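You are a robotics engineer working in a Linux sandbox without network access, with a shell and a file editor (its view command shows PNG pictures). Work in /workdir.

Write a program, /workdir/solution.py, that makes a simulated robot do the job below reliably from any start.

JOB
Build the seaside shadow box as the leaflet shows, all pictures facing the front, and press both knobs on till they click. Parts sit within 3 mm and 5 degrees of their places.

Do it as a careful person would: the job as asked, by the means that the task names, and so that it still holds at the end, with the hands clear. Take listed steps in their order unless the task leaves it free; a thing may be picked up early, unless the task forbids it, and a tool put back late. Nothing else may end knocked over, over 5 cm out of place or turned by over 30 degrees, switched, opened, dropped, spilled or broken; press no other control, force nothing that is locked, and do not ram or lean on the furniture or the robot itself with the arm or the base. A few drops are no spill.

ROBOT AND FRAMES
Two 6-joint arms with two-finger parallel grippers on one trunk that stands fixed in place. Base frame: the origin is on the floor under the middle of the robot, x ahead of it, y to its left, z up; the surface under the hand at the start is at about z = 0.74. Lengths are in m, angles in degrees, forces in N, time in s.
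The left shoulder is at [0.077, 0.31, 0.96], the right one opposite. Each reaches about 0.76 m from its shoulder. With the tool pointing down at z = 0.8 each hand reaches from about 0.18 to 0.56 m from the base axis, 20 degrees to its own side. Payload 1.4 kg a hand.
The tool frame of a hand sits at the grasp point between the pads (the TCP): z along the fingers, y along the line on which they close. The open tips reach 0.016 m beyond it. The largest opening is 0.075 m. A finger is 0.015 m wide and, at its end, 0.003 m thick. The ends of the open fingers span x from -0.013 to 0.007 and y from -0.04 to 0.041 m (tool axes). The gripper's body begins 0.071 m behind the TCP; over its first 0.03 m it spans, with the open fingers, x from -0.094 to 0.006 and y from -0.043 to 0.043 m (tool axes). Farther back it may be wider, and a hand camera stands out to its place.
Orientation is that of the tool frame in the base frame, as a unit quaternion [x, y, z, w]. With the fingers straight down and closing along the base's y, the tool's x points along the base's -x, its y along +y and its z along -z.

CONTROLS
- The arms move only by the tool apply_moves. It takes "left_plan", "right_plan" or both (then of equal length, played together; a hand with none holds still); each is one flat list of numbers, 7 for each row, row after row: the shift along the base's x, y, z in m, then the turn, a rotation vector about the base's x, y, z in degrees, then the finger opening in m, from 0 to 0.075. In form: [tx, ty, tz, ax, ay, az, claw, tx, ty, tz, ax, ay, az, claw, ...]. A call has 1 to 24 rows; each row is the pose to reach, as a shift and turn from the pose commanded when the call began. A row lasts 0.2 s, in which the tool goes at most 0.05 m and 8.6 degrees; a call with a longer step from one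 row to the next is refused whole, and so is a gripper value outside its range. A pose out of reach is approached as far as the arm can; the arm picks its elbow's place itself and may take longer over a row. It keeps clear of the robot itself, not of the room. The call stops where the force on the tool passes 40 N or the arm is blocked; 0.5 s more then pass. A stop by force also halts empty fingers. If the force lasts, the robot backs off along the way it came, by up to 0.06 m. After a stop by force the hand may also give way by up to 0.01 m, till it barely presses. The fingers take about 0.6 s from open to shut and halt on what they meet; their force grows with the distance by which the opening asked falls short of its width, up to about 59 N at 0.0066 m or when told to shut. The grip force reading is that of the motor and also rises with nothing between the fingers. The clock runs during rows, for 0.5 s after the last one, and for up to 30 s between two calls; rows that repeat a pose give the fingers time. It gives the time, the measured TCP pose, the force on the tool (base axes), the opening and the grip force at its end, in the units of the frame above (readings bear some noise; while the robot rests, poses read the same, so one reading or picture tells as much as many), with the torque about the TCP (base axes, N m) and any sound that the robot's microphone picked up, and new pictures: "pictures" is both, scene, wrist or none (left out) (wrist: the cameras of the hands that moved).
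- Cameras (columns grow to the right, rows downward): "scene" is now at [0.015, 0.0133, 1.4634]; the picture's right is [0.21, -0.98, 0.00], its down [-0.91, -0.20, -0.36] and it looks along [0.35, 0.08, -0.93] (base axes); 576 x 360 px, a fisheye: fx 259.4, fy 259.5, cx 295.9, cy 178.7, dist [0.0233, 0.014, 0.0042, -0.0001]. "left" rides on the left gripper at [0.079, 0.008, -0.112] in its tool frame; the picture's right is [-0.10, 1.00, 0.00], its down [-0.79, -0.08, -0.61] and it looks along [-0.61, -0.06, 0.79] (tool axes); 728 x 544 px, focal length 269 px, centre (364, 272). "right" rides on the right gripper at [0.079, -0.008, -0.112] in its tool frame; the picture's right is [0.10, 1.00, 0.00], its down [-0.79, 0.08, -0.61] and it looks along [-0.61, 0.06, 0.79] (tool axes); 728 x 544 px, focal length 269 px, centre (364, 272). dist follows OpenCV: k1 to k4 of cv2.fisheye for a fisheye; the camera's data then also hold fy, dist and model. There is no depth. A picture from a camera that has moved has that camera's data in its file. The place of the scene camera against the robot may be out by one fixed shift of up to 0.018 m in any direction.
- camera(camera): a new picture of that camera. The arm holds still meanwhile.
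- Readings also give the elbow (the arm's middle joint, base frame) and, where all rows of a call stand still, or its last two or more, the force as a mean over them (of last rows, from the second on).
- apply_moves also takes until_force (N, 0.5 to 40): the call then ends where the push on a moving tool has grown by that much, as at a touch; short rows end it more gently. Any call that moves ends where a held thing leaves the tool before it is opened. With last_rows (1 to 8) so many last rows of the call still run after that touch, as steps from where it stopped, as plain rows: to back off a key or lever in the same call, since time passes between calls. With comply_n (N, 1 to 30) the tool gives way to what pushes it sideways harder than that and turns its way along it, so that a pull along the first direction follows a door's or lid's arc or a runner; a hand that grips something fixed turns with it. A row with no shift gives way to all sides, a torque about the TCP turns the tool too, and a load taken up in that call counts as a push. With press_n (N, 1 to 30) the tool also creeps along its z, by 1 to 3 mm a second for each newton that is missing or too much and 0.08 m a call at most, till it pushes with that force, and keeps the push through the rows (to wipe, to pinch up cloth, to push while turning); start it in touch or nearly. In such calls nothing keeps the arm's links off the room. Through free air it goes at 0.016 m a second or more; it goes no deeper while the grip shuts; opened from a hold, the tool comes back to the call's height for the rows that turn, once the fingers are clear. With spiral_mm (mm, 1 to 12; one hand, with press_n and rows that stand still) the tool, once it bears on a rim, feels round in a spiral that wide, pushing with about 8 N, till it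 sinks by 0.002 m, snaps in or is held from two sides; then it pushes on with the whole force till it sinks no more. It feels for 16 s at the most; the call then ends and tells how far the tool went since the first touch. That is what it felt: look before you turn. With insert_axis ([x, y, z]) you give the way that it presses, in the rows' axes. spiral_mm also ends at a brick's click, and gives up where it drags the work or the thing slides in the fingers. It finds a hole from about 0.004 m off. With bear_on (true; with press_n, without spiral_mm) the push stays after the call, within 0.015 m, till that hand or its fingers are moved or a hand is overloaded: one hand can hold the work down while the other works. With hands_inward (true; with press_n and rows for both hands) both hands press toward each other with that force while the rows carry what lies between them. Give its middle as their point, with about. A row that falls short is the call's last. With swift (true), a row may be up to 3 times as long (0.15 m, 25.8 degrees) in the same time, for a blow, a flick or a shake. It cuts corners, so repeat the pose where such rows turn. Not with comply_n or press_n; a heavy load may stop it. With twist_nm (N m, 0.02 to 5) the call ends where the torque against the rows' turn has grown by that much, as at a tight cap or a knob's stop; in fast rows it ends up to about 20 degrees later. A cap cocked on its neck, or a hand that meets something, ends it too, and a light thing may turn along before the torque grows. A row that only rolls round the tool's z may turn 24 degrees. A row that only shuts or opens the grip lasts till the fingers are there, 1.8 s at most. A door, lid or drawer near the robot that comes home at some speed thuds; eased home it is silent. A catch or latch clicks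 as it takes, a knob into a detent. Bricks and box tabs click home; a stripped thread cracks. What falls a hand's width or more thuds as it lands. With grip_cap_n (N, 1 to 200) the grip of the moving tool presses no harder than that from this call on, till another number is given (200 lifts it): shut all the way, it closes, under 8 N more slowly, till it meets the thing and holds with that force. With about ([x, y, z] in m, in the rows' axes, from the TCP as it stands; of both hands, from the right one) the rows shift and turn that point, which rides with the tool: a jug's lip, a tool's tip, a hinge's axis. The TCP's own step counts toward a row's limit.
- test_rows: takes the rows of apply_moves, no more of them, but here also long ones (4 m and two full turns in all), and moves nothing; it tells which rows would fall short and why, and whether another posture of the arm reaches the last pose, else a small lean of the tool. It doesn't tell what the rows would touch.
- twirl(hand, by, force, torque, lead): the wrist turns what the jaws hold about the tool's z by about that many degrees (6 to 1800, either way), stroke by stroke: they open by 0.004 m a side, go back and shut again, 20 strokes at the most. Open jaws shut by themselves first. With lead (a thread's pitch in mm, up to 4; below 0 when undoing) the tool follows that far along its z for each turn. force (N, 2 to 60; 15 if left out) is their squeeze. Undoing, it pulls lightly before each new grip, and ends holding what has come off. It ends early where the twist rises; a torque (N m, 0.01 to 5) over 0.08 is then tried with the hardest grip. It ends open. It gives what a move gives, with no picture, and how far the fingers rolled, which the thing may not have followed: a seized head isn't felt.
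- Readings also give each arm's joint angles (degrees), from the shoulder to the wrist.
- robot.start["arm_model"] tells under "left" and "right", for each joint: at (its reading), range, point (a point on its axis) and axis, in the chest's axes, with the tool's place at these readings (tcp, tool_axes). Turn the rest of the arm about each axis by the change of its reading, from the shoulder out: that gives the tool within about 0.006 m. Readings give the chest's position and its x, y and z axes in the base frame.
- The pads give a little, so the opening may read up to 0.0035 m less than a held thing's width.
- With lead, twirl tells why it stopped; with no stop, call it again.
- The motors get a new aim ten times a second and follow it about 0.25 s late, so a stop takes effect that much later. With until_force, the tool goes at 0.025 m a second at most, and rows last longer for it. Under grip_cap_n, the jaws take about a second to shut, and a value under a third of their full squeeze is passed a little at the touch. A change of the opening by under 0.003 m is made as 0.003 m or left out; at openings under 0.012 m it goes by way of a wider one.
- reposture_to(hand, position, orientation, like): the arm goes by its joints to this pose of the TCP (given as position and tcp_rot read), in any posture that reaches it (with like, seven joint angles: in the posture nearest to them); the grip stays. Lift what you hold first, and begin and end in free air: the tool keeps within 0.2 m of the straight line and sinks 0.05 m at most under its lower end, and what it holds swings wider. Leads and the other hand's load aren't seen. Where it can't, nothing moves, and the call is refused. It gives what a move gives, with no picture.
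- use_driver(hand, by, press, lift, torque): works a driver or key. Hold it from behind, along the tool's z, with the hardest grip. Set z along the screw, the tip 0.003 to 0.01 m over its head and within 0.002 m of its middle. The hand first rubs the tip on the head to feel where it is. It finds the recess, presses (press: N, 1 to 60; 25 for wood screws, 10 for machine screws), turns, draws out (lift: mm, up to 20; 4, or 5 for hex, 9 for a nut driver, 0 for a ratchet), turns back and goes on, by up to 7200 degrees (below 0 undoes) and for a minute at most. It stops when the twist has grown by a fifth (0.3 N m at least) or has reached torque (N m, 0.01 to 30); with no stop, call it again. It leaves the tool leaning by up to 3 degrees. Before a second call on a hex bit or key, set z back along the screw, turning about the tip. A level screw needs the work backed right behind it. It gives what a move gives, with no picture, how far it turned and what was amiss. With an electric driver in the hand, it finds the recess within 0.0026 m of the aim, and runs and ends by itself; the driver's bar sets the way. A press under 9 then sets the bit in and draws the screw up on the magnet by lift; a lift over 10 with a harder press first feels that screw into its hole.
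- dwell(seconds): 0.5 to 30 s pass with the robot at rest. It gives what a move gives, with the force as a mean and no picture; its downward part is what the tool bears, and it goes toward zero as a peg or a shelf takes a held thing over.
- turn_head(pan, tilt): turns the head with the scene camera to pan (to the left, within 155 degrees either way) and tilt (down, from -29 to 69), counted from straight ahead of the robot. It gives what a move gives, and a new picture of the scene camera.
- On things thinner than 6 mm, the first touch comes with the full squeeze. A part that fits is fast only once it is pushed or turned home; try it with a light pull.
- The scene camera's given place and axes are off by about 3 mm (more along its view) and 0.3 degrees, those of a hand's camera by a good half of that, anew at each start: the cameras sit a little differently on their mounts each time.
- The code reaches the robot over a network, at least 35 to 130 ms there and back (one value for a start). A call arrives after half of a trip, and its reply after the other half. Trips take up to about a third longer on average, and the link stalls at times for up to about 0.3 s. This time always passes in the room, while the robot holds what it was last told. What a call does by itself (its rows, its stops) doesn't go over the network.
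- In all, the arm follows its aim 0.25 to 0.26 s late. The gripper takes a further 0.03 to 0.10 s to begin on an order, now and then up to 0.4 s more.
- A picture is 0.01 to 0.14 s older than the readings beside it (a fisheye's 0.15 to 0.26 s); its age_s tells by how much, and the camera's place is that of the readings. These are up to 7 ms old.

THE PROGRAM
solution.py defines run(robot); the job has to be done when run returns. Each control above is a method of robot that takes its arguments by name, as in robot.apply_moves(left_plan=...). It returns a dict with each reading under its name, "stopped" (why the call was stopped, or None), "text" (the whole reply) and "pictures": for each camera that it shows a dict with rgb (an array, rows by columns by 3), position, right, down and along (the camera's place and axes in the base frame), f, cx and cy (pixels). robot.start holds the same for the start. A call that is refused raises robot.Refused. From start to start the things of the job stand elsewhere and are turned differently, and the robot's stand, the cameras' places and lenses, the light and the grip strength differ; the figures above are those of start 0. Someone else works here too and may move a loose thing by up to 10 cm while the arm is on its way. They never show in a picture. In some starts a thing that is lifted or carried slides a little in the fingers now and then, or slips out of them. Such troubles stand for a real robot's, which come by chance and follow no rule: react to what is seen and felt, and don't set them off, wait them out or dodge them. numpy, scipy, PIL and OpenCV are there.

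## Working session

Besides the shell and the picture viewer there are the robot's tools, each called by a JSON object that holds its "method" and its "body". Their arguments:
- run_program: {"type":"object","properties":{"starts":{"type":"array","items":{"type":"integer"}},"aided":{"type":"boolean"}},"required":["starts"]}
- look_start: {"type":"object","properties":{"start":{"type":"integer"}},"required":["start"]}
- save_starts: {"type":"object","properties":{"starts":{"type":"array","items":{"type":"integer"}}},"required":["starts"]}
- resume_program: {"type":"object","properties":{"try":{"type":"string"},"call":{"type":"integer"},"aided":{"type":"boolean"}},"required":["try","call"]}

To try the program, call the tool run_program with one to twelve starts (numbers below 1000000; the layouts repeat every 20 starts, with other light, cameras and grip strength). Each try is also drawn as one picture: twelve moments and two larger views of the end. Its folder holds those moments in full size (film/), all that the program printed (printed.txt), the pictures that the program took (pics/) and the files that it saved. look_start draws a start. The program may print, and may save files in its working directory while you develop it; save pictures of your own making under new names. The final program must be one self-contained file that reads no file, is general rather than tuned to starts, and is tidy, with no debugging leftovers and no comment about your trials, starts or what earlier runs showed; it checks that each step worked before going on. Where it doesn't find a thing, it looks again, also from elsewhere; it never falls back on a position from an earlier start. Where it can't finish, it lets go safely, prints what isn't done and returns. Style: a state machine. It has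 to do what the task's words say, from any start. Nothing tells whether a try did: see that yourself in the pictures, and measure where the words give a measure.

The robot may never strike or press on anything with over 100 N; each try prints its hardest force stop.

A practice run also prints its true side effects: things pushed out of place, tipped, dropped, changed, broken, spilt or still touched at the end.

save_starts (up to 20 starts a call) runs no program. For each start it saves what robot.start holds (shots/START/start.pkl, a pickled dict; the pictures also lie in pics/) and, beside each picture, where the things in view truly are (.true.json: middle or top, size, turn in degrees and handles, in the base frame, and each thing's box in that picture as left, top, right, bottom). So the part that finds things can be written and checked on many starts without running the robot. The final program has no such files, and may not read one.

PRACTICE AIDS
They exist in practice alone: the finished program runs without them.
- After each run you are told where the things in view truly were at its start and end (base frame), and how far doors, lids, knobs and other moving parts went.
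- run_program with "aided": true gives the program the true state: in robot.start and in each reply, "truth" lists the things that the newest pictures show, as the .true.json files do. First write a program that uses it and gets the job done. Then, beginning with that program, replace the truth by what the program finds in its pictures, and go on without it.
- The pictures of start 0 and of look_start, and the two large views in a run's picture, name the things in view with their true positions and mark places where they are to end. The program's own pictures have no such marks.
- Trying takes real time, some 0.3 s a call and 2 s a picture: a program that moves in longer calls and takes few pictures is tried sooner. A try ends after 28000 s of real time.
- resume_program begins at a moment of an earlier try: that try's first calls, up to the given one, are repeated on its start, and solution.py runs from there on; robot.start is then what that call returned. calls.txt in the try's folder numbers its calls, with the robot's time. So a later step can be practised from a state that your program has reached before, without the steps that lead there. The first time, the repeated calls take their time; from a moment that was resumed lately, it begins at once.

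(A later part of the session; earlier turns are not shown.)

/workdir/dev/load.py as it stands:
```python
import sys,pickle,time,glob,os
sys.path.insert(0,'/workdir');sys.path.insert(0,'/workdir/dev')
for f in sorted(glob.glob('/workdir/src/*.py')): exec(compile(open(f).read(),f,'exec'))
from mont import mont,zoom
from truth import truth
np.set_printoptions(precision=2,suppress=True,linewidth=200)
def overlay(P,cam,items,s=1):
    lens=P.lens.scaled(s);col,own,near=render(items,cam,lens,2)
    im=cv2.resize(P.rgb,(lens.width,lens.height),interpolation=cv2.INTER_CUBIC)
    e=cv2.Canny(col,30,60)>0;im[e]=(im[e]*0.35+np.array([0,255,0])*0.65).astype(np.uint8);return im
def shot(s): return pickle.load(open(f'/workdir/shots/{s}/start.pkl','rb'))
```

```bash
cd /workdir && grep -h "STATE insert.*knob" runs/02[1-6]_*/log.txt | cut -c1-100 | awk '{print $5,$9,$10,$11,$12,$13}' | tr '\n' ';' | fold -w 200; echo; cat dev/lk.py
```

```text
front (1.7 -0.0 -0.6)(0.2 -1.3 0.0);back (1.2 -0.0 -0.4)(-0.5 0.8 -0.3);front (1.3 -0.0 -0.0)(-0.2 1.2 -0.3);back (-1.7 0.0 2.9)(0.3 0.1 0.3);front (2.3 0.0 -0.8)(0.0 2.9 0.0);back (-2.6 0.0 4.5)(-0.1
 1.5 -0.1);front (0.8 -0.0 -1.2)(-0.2 0.1 -0.1);back (-1.7 0.0 1.2)(0.3 0.7 0.0);front (-2.5 0.0 4.6)(0.9 0.7 -0.3);back (-0.6 0.0 2.1)(0.4 -1.0 0.3);front (-1.5 0.0 2.5)(-0.2 1.4 0.2);back (0.2 -0.0 
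0.6)(0.2 2.2 0.2);front (-0.3 0.0 -1.9)(-0.7 1.5 0.0);front (0.4 -0.0 0.5)(-0.0 -0.1 0.1);back (-0.4 0.0 0.4)(0.1 0.5 0.0);front (-1.2 -0.0 -0.7)(0.3 -0.6 0.1);back (-1.2 0.0 1.9)(0.1 0.9 -0.0);front 
(-0.1 -0.0 0.4)(0.5 1.7 -0.1);back (0.6 0.0 -0.4)(0.1 0.1 -0.1);front (-2.2 0.0 5.5)(-0.4 0.1 0.5);front (1.8 0.0 -0.7)(0.2 2.3 0.1);back (-0.4 0.0 0.6)(0.0 0.4 -0.1);front (-2.4 0.0 3.5)(0.2 0.9 0.2)
;front (0.3 0.0 2.1)(-0.1 -0.6 0.2);back (-0.1 -0.0 1.6)(0.4 -0.4 0.0);front (-1.4 0.0 2.7)(-0.2 1.3 0.3);back (-0.9 0.0 0.1)(0.1 -0.1 0.1);front (1.0 0.1 2.5)(0.4 0.1 0.7);back (0.2 -0.0 1.4)(0.4 -0.
4 -0.1);front (1.8 0.0 -1.6)(-0.8 -0.2 0.2);back (-0.8 0.0 3.9)(-0.6 0.1 0.3);front (-0.7 0.0 1.3)(0.4 -2.1 0.3);back (-2.5 0.0 5.9)(0.1 1.8 0.1);
"""usage: lk.py RUN LOOK[,LOOK..] [crop x0,y0,x1,y1] : picture beside overlay after refit"""
exec(open('/workdir/dev/load.py').read())
import json
from PIL import Image
_d=open('/workdir/dev/dbg.py').read()
exec(_d[_d.index('def f3'):_d.index('TNAME')]);exec(_d[_d.index('def unsnap'):_d.index('def wrap_method')])
class R0:
    def __init__(s,start): s.start=start
def open_run(run):
    d=glob.glob(f'/workdir/runs/*{run}')[-1];S=pickle.load(open(d+'/snaps.pkl','rb'))
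    st=dict(S['start']);st['pictures']={c:dict(json.load(open(f'{d}/pics/000_{c}.json')),rgb=np.zeros((544,728,3),np.uint8)) for c in('left','right')}
    S['files']=sorted((f for f in glob.glob(d+'/pics/*.png') if '/000_' not in f),key=lambda f:int(os.path.basename(f).split('_')[0]))
    assert len(S['files'])==len(S['looks']),(len(S['files']),len(S['looks']))
    return Job(R0(st)),S
def get_view(job,S,n):
    s=S['looks'][n];unsnap(job,s);side,c=list(s['shot'].items())[0]
    fs=[S['files'][n]]
    c=dict(c,rgb=np.array(Image.open(fs[0]).convert('RGB')))
    N={t.name:t for t in job.belief.things};N[None]=None;main=[(x[0],[N[n] for n in x[1:]]) for x in s['steps']]
    if side=='scene': return View(job.belief,overhead_picture(c)[0],job.head),main
    return View(job.belief,hand_picture(c),job.arms[side].camera,job.screens),main
if __name__=='__main__':
    job,S=open_run(sys.argv[1]);rows=[]
    box=[int(x) for x in sys.argv[3].split(',')] if len(sys.argv)>3 else [200,130,530,420]
    for n in map(int,sys.argv[2].split(',')):
        v,main=get_view(job,S,n);m=[getattr(job,f)(v,*a) for f,a in main];print(n,[vars(x) if isinstance(x,Match) else x for x in m])
        k=min(3,760/(box[2]-box[0]));o=overlay(v.picture,v.camera.pose(),[t.item() for t in job.kit.things()]+v.screens(),k)
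        raw=cv2.resize(v.picture.rgb,o.shape[1::-1],interpolation=cv2.INTER_CUBIC);sl=np.s_[int(box[1]*k):int(box[3]*k),int(box[0]*k):int(box[2]*k)]
        rows.append(np.hstack([raw[sl],o[sl]]))
    Image.fromarray(np.vstack(rows)).save('/workdir/v/a.png')
```

```bash
cd /workdir && python3 dev/lk.py 026_start29 137,139,140 310,240,420,320
```

```text
137 [np.float64(1.742552995657367), {'count': 160, 'share': 1.0, 'seen': True, 'clear': True, 'missing': False}]
139 [np.float64(1.8857179232781713), {'count': 93, 'share': 1.0, 'seen': True, 'clear': True, 'missing': False}]
140 [np.float64(1.7563694265269514), {'count': 92, 'share': 1.0, 'seen': True, 'clear': True, 'missing': False}]
```

View /workdir/v/a.png

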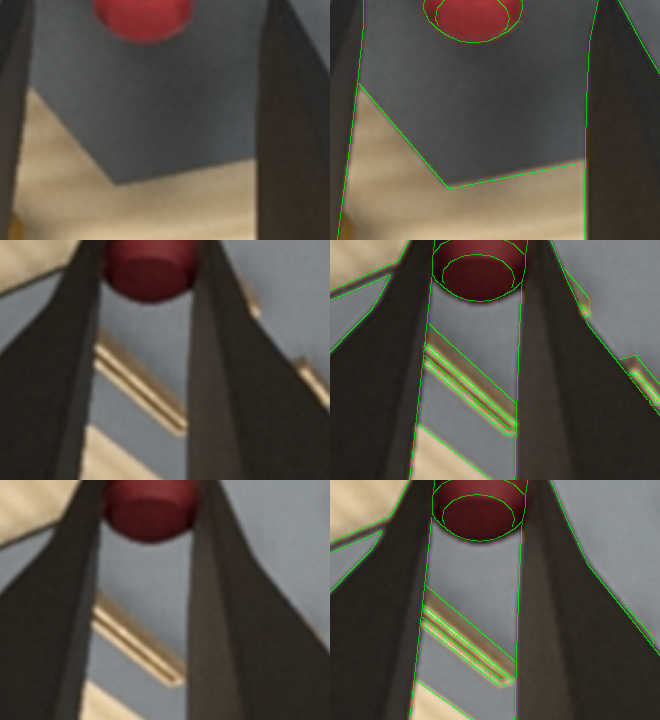

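```bash
cd /workdir && sed -i 's/k=min(3,760/k=min(10,760/' dev/lk.py && python3 dev/lk.py 026_start29 137,139 325,205,400,270
```

```text
137 [np.float64(1.742552995657367), {'count': 160, 'share': 1.0, 'seen': True, 'clear': True, 'missing': False}]
139 [np.float64(1.8857179232781713), {'count': 93, 'share': 1.0, 'seen': True, 'clear': True, 'missing': False}]
```

View /workdir/v/a.png

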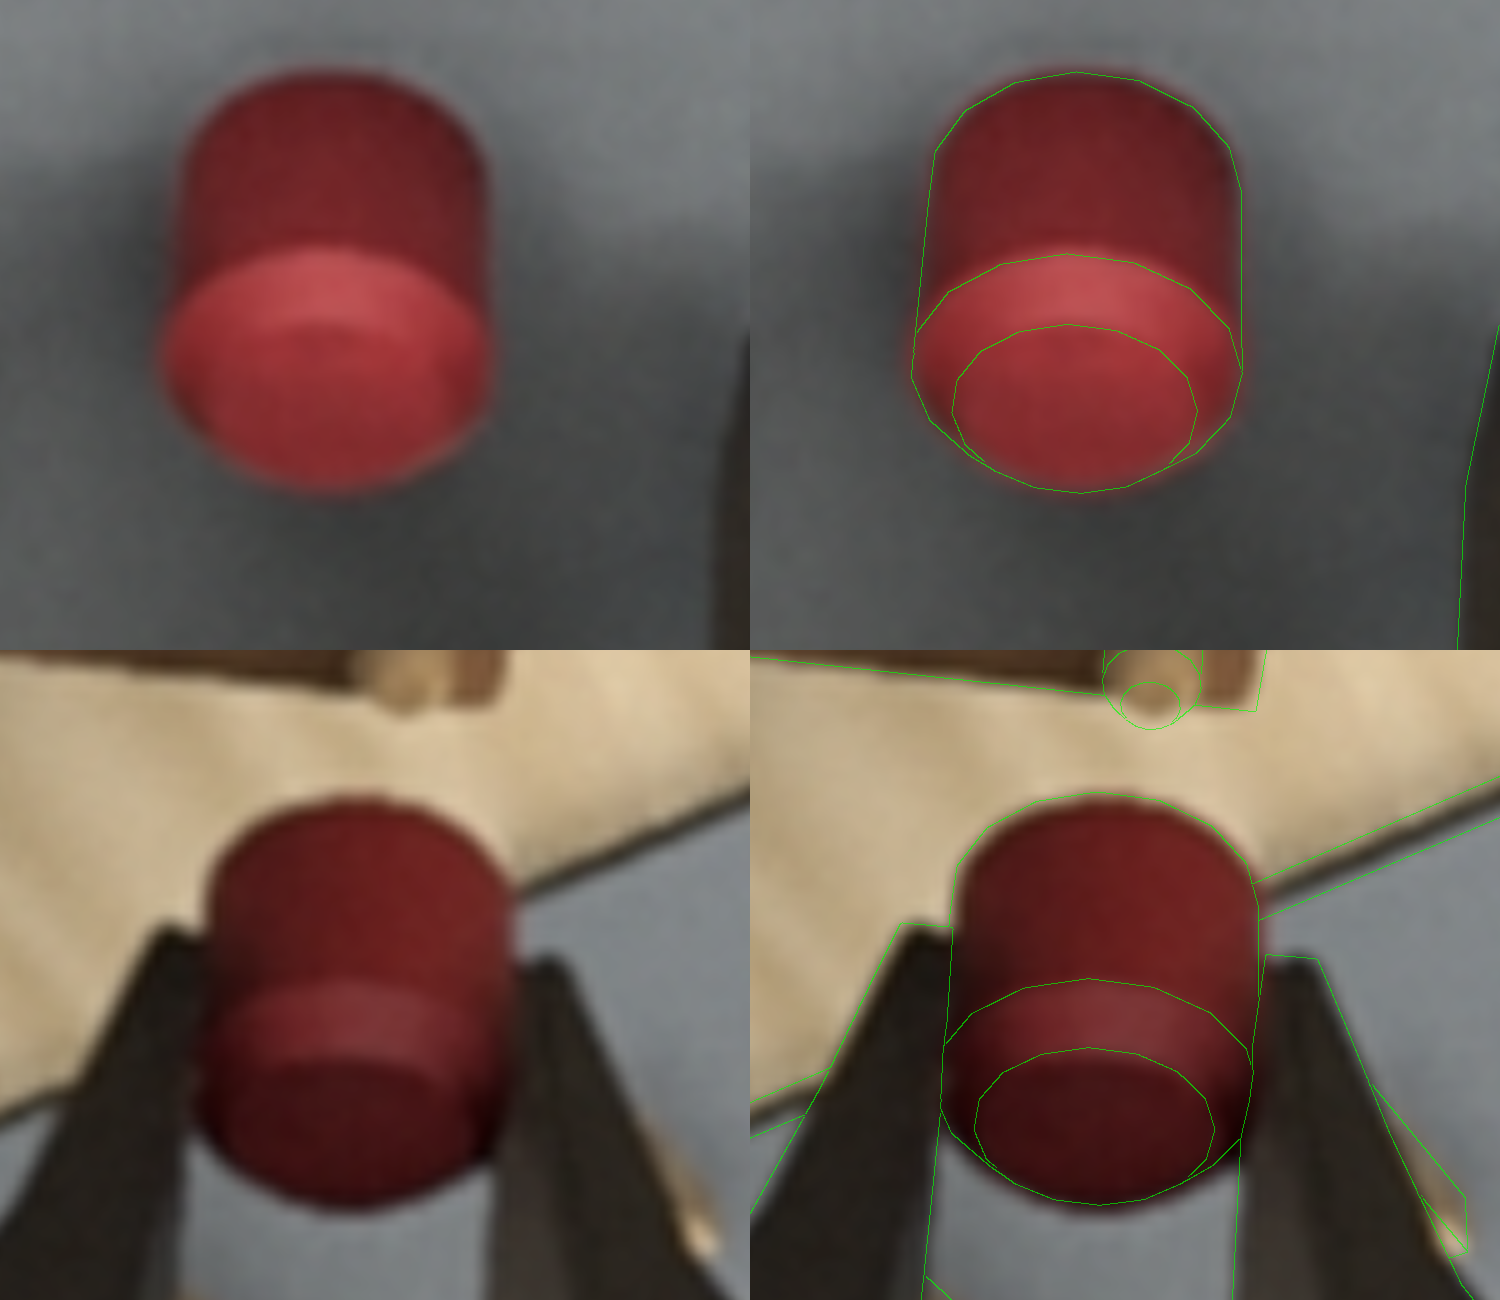

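```bash
cd /workdir && grep -n "TROUBLE" runs/026_start37/log.txt runs/026_start36/log.txt | cut -c1-170; n=$(grep -n "TROUBLE" runs/026_start37/log.txt | head -1 | cut -d: -f1); sed -n "$((n-14)),+50p" runs/026_start37/log.txt | cut -c1-220; python3 dev/fin.py 026_start29 026_start31 026_start33 026_start36 026_start37 026_start38 026_start19 026_start21
```

```text
runs/026_start37/log.txt:164: 128  423 TROUBLE the right arm was stopped: out of reach
runs/026_start37/log.txt:183: 147  519 TROUBLE the right arm was stopped: out of reach
runs/026_start37/log.txt:202: 166  614 TROUBLE the right arm was stopped: out of reach
runs/026_start37/log.txt:448: 347 1175 TROUBLE there is no clear way back for the hands
runs/026_start37/log.txt:525: 410 1332 TROUBLE the big wheel is not seen in its place
runs/026_start36/log.txt:567: 451 1365 TROUBLE the right arm was stopped: stopped in row 4 (right hand): the held thing left the tool; the commanded pose is now the measu
 113  352   look#32L cutout board  500:0.93:0.89 d1.8 (0.1 -0.3 -0.2)(0.0 -0.0 0.0) err(5 0 -1) y0.6 t0/0 
 115  353   settle 2 (0.2 1.4 -3.2)(0.1 0.2 0.1) -> (-0.8 0.3 -0.7)(-0.1 -0.0 0.1)
 116  356   jaws 3.1 (0.1 0.7 0.3)(-0.2 0.0 -0.1) F(0.4 -0.2 0.7) T(0.02 0.00 -0.03)
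 117  359   glide (-0.1 0.6 -0.3)(-0.3 0.2 0.0) w3.1 F(0.1 0.0 -1.0) T(-0.01 -0.03 -0.01)
 117  360 STATE carry boat 
 119  369   reach left (0.325 -0.082 0.926) (1.3 2.1 -1.7)(0.1 -0.1 -0.1) q (56 42 57 74 76 -63) off (-0.3 0.3 -0.3 -0.3 0.6 0.5) w3.1
 120  370   look#33L box  500:0.85:0.91 d2.4 (2.2 0.4 1.5)(0.1 -0.3 -0.1) err(6 -0 -0) y-0.2 t0/0 
 120  372   reach right (0.415 -0.216 0.875) NO WAY
 123  398   reach right (0.435 -0.243 0.925) (-1.5 -1.1 2.2)(-0.2 -0.2 -0.0) q (1 28 85 67 58 -61) off (0.1 -0.2 0.2 -1.2 0.1 3.8) w33.8
 124  400   look#34R box  500:0.92:0.96 d2.5 (2.2 -2.4 -3.0)(0.1 -1.0 0.2) err(6 0 -0) y-0.1 t0/0 
 124  400     spot boat 0:0.00 d4.4 (0.0 0.0 0.0)(0.0 0.0 0.0) err(6 1 -0) y0.1 t0/0 => (-2.5 -4.0 124.1)(-0.4 0.2 0.3)
 124  401   reach right (0.173 -0.122 0.964) NO WAY
 127  421    TEXT ['right hand out of reach, approached as far as the arm can: row 7 (row 7: joint 1, 4 at its end (1 is at the shoulder); short by 0.011 m and 3.0 degrees)']
 128  423   wait
 128  423 TROUBLE the right arm was stopped: out of reach
 128  423 STATE recover boat 
 129  425   jaws 3.1 (0.0 2.2 1.1)(-0.1 0.1 0.0) F(0.4 -0.3 0.5) T(0.02 0.01 0.01)
 130  427   jaws 33.8 (-0.1 0.1 0.1)(-0.0 0.0 -0.0) F(-0.3 0.1 0.7) T(0.00 -0.03 -0.02)
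 130  427 STATE survey boat 
 132  438   reach right (0.186 -0.480 0.990) (1.8 -4.5 -0.1)(-0.5 -0.5 -0.3) q (-54 -2 105 79 90 -3) off (-0.1 -0.2 0.2 -1.4 -0.2 3.6) w33.8
 134  451   reach left (0.186 0.480 0.990) (0.3 -1.1 -2.3)(0.1 0.2 0.2) q (-56 -2 104 78 89 -2) off (-0.3 0.4 -0.3 -0.3 0.7 0.5) w3.1
 135  455 STATE carry boat 
 137  470   reach left (0.324 -0.080 0.926) (-2.9 -2.0 0.4)(-0.2 0.0 0.2) q (56 43 56 74 76 -64) off (-0.3 0.4 -0.3 -0.3 0.7 0.5) w3.1
 138  471   look#36L box  500:0.87:0.91 d3.7 (1.9 1.1 1.0)(0.0 -0.2 0.1) err(6 1 -0) y-0.4 t0/0 
 140  483   reach right (0.416 -0.217 0.874) (-3.8 1.7 -1.3)(-0.0 0.2 -0.1) q (5 47 68 81 62 -41) off (-0.2 -0.2 0.1 -1.3 -0.2 3.7) w33.8
 141  485   look#37R box  500:0.93:0.91 d3.0 (2.5 -4.1 0.3)(-0.2 -0.7 0.4) err(6 1 -0) y-0.3 t0/0 
 141  485     spot boat 0:0.00 d7.5 (0.0 0.0 0.0)(0.0 0.0 0.0) err(7 2 -0) y0.4 t0/0 => (1.9 -0.7 122.2)(0.1 -0.0 -0.3)
 142  491   reach right (0.435 -0.245 0.924) (-1.6 1.3 1.9)(-0.0 -0.7 -0.4) q (1 29 83 69 60 -61) off (-0.4 -0.2 0.1 -1.7 -0.3 3.6) w33.8
 143  493   look#38R box  500:0.96:0.95 d1.8 (-0.1 4.4 -1.6)(0.5 -0.1 -0.2) err(6 1 -0) y-0.4 t0/0 
 143  493     spot boat 0:0.00 d6.1 (0.0 0.0 0.0)(0.0 0.0 0.0) err(7 2 -0) y0.3 t0/0 => (1.8 -0.7 122.2)(0.1 -0.0 -0.3)
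 143  494   reach right (0.174 -0.124 0.963) NO WAY
 146  517    TEXT ['right hand out of reach, approached as far as the arm can: row 6 (row 6: joint 1, 4, 6 at its end (1 is at the shoulder); short by 0.018 m and 5.0 degrees)']
 147  519   wait
 147  519 TROUBLE the right arm was stopped: out of reach
 147  519 STATE recover boat 
 148  520   jaws 3.1 (0.3 1.9 1.0)(-0.1 0.2 0.1) F(-0.2 0.5 -0.0) T(-0.01 0.01 0.03)
 149  522   jaws 33.8 (-0.1 0.1 0.1)(-0.1 0.0 -0.0) F(-0.0 -0.8 0.9) T(-0.06 0.01 0.00)
 149  522 STATE survey boat 
 151  532   reach right (0.186 -0.480 0.990) (2.3 -2.4 1.6)(-1.0 0.3 0.0) q (-55 -3 106 78 89 -4) off (-0.3 -0.2 0.1 -1.5 -0.4 3.6) w33.8
 153  548   reach left (0.186 0.480 0.990) (-1.1 0.4 -1.4)(0.2 -0.1 0.0) q (-56 -2 104 78 89 -1) off (-0.2 0.4 -0.3 -0.2 0.7 0.5) w3.1
 154  550 STATE carry boat 
 156  567   reach left (0.325 -0.080 0.926) (-2.3 -0.9 1.6)(0.0 0.0 -0.3) q (56 43 57 73 76 -63) off (-0.2 0.4 -0.3 -0.1 0.7 0.4) w3.1
 157  569   look#40L box  500:0.85:0.91 d3.8 (1.7 0.3 0.5)(-0.1 -0.0 0.1) err(6 1 -0) y-0.5 t0/0 
 159  581   reach right (0.416 -0.216 0.874) (-0.2 1.2 -0.9)(-0.2 0.2 -0.0) q (5 46 70 81 62 -41) off (-0.4 -0.2 0.1 -1.5 -0.4 3.6) w33.8
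 160  582   look#41R box  500:0.89:0.92 d2.9 (1.7 -3.1 0.3)(-0.2 -0.4 0.4) err(6 1 -0) y-0.5 t0/0 
 160  582     spot boat 0:0.00 d9.0 (0.0 0.0 0.0)(0.0 0.0 0.0) err(7 3 -1) y0.6 t0/0 => (0.7 -1.4 121.8)(-0.1 -0.2 0.0)
 161  589   reach right (0.435 -0.244 0.924) (-0.6 0.8 2.2)(-0.5 -0.4 -0.4) q (1 29 83 69 59 -61) off (-0.4 -0.2 0.1 -1.7 -0.5 3.7) w33.8
 162  591   look#42R box  500:0.94:0.96 d1.8 (-0.6 4.4 -1.3)(0.6 0.0 -0.2) err(6 1 -0) y-0.5 t0/0 
 162  591     spot boat 0:0.00 d7.4 (0.0 0.0 0.0)(0.0 0.0 0.0) err(7 3 -1) y0.5 t0/0 => (0.7 -1.5 121.8)(-0.1 -0.2 0.0)
 162  592   reach right (0.174 -0.123 0.963) NO WAY
 165  612    TEXT ['right hand out of reach, approached as far as the arm can: row 6 (row 6: joint 1, 4, 6 at its end (1 is at the shoulder); short by 0.018 m and 5.0 degrees)']
== 026_start29
surf              [-0.7  0.4  1.5  0. ] mean [-0.2  0.1  1.5  0. ] max tilt 0.0
beach huts        [-0.6  0.7  1.5  0. ] mean [-0.5 -0.1  1.5  0. ] max tilt 0.0
boat              [-0.4  0.3  1.   0. ] mean [0.1 1.  1.  0. ] max tilt 0.0
wave              [-0.4  1.2  1.   0. ] mean [-0.3  0.6  1.   0. ] max tilt 0.0
pier              [-0.2  0.5  1.5  0. ] mean [-0.1  0.4  1.5  0. ] max tilt 0.0
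lighthouse        [-0.   0.1  1.5  0. ] mean [-0.5  0.8  1.5  0. ] max tilt 0.0
big wheel         [-0.1  1.   1.5  0. ] mean [-0.1  0.4  1.5  0. ] max tilt 0.0
left side panel   [-0.2  1.6  1.   0. ] mean [-0.2  0.4  1.   0. ] max tilt 0.0
right side panel  [-0.2  0.6  1.   0. ] mean [0.1 1.4 1.  0. ] max tilt 0.0
sky               [0.1 0.  1.  0. ] mean [-0.1  0.5  1.   0. ] max tilt 0.0
pane              [-0.7  0.8  1.   0. ] mean [0.2 0.3 1.  0. ] max tilt 0.0
top frame         [0.2 1.4 1.3 0. ] mean [-0.3  1.   1.3  0. ] max tilt 0.0
== 026_start31
surf              [-0.5 -0.4  1.5  0. ] mean [-0.5 -0.3  1.5  0. ] max tilt 0.0
beach huts        [0.3 0.5 1.5 0. ] mean [-0.1  0.   1.5  0. ] max tilt 0.0
boat              [-0.3  0.3  1.   0. ] mean [-0.5 -0.2  1.   0. ] max tilt 0.0
wave              [-0.2  0.4  1.   0. ] mean [-0.4  0.1  1.   0. ] max tilt 0.0
pier              [-0.2 -0.1  1.5  0. ] mean [ 0.1 -0.4  1.5  0. ] max tilt 0.0
lighthouse        [ 0.  -0.1  1.5  0. ] mean [-0.  -0.4  1.5  0. ] max tilt 0.0
big wheel         [-0.1  0.6  1.5  0. ] mean [-0.   0.4  1.5  0. ] max tilt 0.0
left side panel   [0.4 0.6 1.  0. ] mean [0.4 0.6 1.  0. ] max tilt 0.0
right side panel  [-0.6  0.8  1.   0. ] mean [-0.8  0.2  1.   0. ] max tilt 0.0
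sky               [0.1 0.6 1.  0. ] mean [-0.   0.4  1.   0. ] max tilt 0.0
pane              [-0.3  0.8  1.   0. ] mean [-0.3  0.8  1.   0. ] max tilt 0.0
top frame         [-0.8  0.6  1.3  0. ] mean [-0.8  0.6  1.3  0. ] max tilt 0.0
front knob        [-0.4 -0.3  1.7  0. ] mean [-0.4 -0.3  1.7  0. ] max tilt 0.0
== 026_start33
surf              [-0.6 -0.4  1.5  0. ] mean [-0.6  0.2  1.5  0. ] max tilt 0.0
beach huts        [-0.8 -0.1  1.5  0. ] mean [-0.9  0.4  1.5  0. ] max tilt 0.0
boat              [-0.4  0.2  1.   0. ] mean [-0.4  0.5  1.   0. ] max tilt 0.0
wave              [-0.3 -0.   1.   0. ] mean [-0.3  0.4  1.   0. ] max tilt 0.0
pier              [-1.1  0.1  1.5  0. ] mean [-0.4  0.2  1.5  0. ] max tilt 0.0
lighthouse        [-0.8 -0.1  1.5  0. ] mean [-0.6 -0.3  1.5  0. ] max tilt 0.0
big wheel         [-0.5  0.2  1.5  0. ] mean [-0.7 -0.2  1.5  0. ] max tilt 0.0
left side panel   [-0.3 -0.4  1.   0. ] mean [-0.1 -0.4  1.   0. ] max tilt 0.0
right side panel  [-0.9  1.1  1.   0. ] mean [-0.7  1.   1.   0. ] max tilt 0.0
sky               [-1.4 -0.9  1.   0. ] mean [-1.  -0.8  1.   0. ] max tilt 0.0
pane              [0.5 0.6 1.  0. ] mean [0.5 0.3 1.  0. ] max tilt 0.0
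top frame         [-1.2  0.7  1.3  0. ] mean [-1.2  0.7  1.3  0. ] max tilt 0.0
== 026_start36
surf              [0.3 0.  1.5 0. ] mean [-0.4  0.   1.5  0. ] max tilt 0.0
beach huts        [ 0.6 -0.2  1.5  0. ] mean [-0.  -0.1  1.5  0. ] max tilt 0.0
boat              [0.6 0.3 1.  0. ] mean [-0.   0.3  1.   0. ] max tilt 0.0
wave              [-0.  0.  1.  0.] mean [-0.5 -0.   1.   0. ] max tilt 0.0
pier              [ 0.3 -0.1  1.5  0. ] mean [-0.1  0.   1.5  0. ] max tilt 0.0
lighthouse        [ 0.3 -0.3  1.5  0. ] mean [0.3 0.2 1.5 0. ] max tilt 0.0
big wheel         [0.7 0.2 1.5 0. ] mean [0.2 0.2 1.5 0. ] max tilt 0.0
left side panel   [0.3 0.1 1.  0. ] mean [-0.5  0.4  1.   0. ] max tilt 0.0
right side panel  [-0.4  0.9  1.   0. ] mean [-0.4  0.   1.   0. ] max tilt 0.0
sky               [ 0.  -0.4  1.   0. ] mean [ 0.  -0.4  1.   0. ] max tilt 0.0
pane              [-0.  -0.6  1.   0. ] mean [-0.  -0.6  1.   0. ] max tilt 0.0
top frame         [0.  0.  1.3 0. ] mean [0.  0.  1.3 0. ] max tilt 0.0
front knob        [ 0.4 -0.3  1.7  0. ] mean [ 0.4 -0.3  1.7  0. ] max tilt 0.0
== 026_start37
surf              [-0.1  0.2  1.5  0. ] mean [-0.3 -0.1  1.5  0. ] max tilt 0.0
beach huts        [-0.6  0.5  1.5  0. ] mean [-0.3  0.4  1.5  0. ] max tilt 0.0
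boat              [-0.7  0.4  1.   0. ] mean [-0.4 -0.4  1.   0. ] max tilt 0.0
wave              [-0.5 -0.1  1.   0. ] mean [-0.3  0.   1.   0. ] max tilt 0.0
pier              [-0.1  0.6  1.5  0. ] mean [0.1 0.3 1.5 0. ] max tilt 0.0
lighthouse        [-0.5  0.7  1.5  0. ] mean [0.2 0.  1.5 0. ] max tilt 0.0
big wheel         [-1.3  0.4  1.5  0. ] mean [-0.6  0.5  1.5  0.6] max tilt 3.0
left side panel   [-1.   0.4  1.   0. ] mean [-0.3  0.5  1.   0. ] max tilt 0.0
right side panel  [-0.   1.4  1.   0. ] mean [0.1 1.4 1.  0. ] max tilt 0.0
sky               [-0.3  0.   1.   0. ] mean [-0.3  0.   1.   0. ] max tilt 0.0
pane              [ 0.3 -0.   1.   0. ] mean [ 0.3 -0.   1.   0. ] max tilt 0.0
top frame         [-1.4  0.4  1.3  0. ] mean [-1.4  0.4  1.3  0. ] max tilt 0.0
front knob        [-0.  -0.1  1.7  0. ] mean [-0.  -0.1  1.7  0. ] max tilt 0.0
== 026_start38
surf              [ 1.3 -0.   1.5  0. ] mean [ 0.6 -0.4  1.5  0. ] max tilt 0.0
beach huts        [0.2 0.1 1.5 0. ] mean [ 0.2 -0.4  1.5  0. ] max tilt 0.0
boat              [0.5 0.7 1.  0. ] mean [-0.2  0.1  1.   0. ] max tilt 0.0
wave              [ 0.7 -0.3  1.   0. ] mean [ 0.7 -0.2  1.   0. ] max tilt 0.0
pier              [0.5 0.3 1.5 0. ] mean [ 0.1 -0.2  1.5  0. ] max tilt 0.0
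lighthouse        [0.4 0.4 1.5 0. ] mean [-0.2 -0.3  1.5  0. ] max tilt 0.0
big wheel         [0.3 0.6 1.5 0. ] mean [-0.3 -0.1  1.5  0. ] max tilt 0.0
left side panel   [ 0.4 -0.   1.   0. ] mean [ 0.3 -1.2  1.   0. ] max tilt 0.0
right side panel  [0.3 0.7 1.  0. ] mean [-0.3  0.1  1.   0. ] max tilt 0.0
sky               [-0.3 -0.5  1.   0. ] mean [-0.3 -0.5  1.   0. ] max tilt 0.0
pane              [0.3 0.5 1.  0. ] mean [0.3 0.5 1.  0. ] max tilt 0.0
top frame         [0.7 0.7 1.3 0. ] mean [0.2 0.2 1.3 0. ] max tilt 0.0
front knob        [ 0.8 -0.6  1.7  0. ] mean [ 0.4 -0.2  1.7  0. ] max tilt 0.0
== 026_start19
surf              [-0.3 -1.   1.5  0. ] mean [-0.7  0.1  1.5  0.2] max tilt 5.0
beach huts        [0.4 0.3 1.5 0. ] mean [-0.3  0.2  1.5  0. ] max tilt 0.0
boat              [ 0.4 -1.3  1.   0. ] mean [-0.7 -0.4  1.   0. ] max tilt 3.0
wave              [ 1. -1.  1.  0.] mean [-0.2 -0.1  1.   0. ] max tilt 0.0
pier              [0.6 0.1 1.5 0. ] mean [-0.4  0.4  1.5  0. ] max tilt 0.0
lighthouse        [0.8 2.3 1.5 5. ] mean [-0.5  0.7  1.5  1.7] max tilt 5.0
big wheel         [0.4 2.9 1.5 5. ] mean [-0.2  1.1  1.5  1.9] max tilt 5.0
left side panel   [0.4 0.9 1.  0. ] mean [-0.2  0.8  1.   0. ] max tilt 0.0
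right side panel  [ 0.6 -0.9  1.   0. ] mean [-0.3 -0.9  1.   0. ] max tilt 0.0
sky               [ 1.  -0.4  1.   0. ] mean [0.6 0.  1.  0. ] max tilt 0.0
pane              [ 0.  -0.6  1.   0. ] mean [-0.1 -0.   1.   0. ] max tilt 0.0
top frame         [ 1.  -0.   1.3  0. ] mean [0.7 0.4 1.3 0. ] max tilt 0.0
== 026_start21
surf              [1.  0.  1.5 0. ] mean [ 0.8 -0.   1.5  0. ] max tilt 0.0
beach huts        [-0.   0.   1.5  0. ] mean [-0.1 -0.1  1.5  0.1] max tilt 5.0
boat              [1. 0. 1. 0.] mean [0.9 0.4 1.  0. ] max tilt 0.0
wave              [0. 0. 1. 0.] mean [0. 0. 1. 0.] max tilt 0.0
pier              [-0.   0.   1.5  0. ] mean [-0.   0.   1.5  0. ] max tilt 0.0
lighthouse        [1.  0.  1.5 0. ] mean [0.9 0.3 1.5 0. ] max tilt 0.0
big wheel         [0.  0.  1.5 0. ] mean [0.  1.2 1.5 1.5] max tilt 4.0
left side panel   [0.4 0.  1.  0. ] mean [0.4 0.  1.  0. ] max tilt 0.0
right side panel  [0.6 0.  1.  0. ] mean [0.4 0.  1.  0. ] max tilt 0.0
sky               [ 0.  -0.4  1.   0. ] mean [ 0.  -0.4  1.   0. ] max tilt 0.0
pane              [ 0.  -0.6  1.   0. ] mean [ 0.7 -0.6  1.   0. ] max tilt 0.0
top frame         [1.  0.  1.3 0. ] mean [1.  0.  1.3 0. ] max tilt 0.0
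front knob        [ 0.5 -0.5  1.7  0. ] mean [ 0.5 -0.5  1.7  0. ] max tilt 0.0
{'name': 'corner knob', 'centre': [0.313, -0.105, 0.859], 'size': [0.018, 0.018, 0.017], 'yaw': 7.0, 'tilt': 0, 'foot_top_z': [0.851, 0.868]}
```

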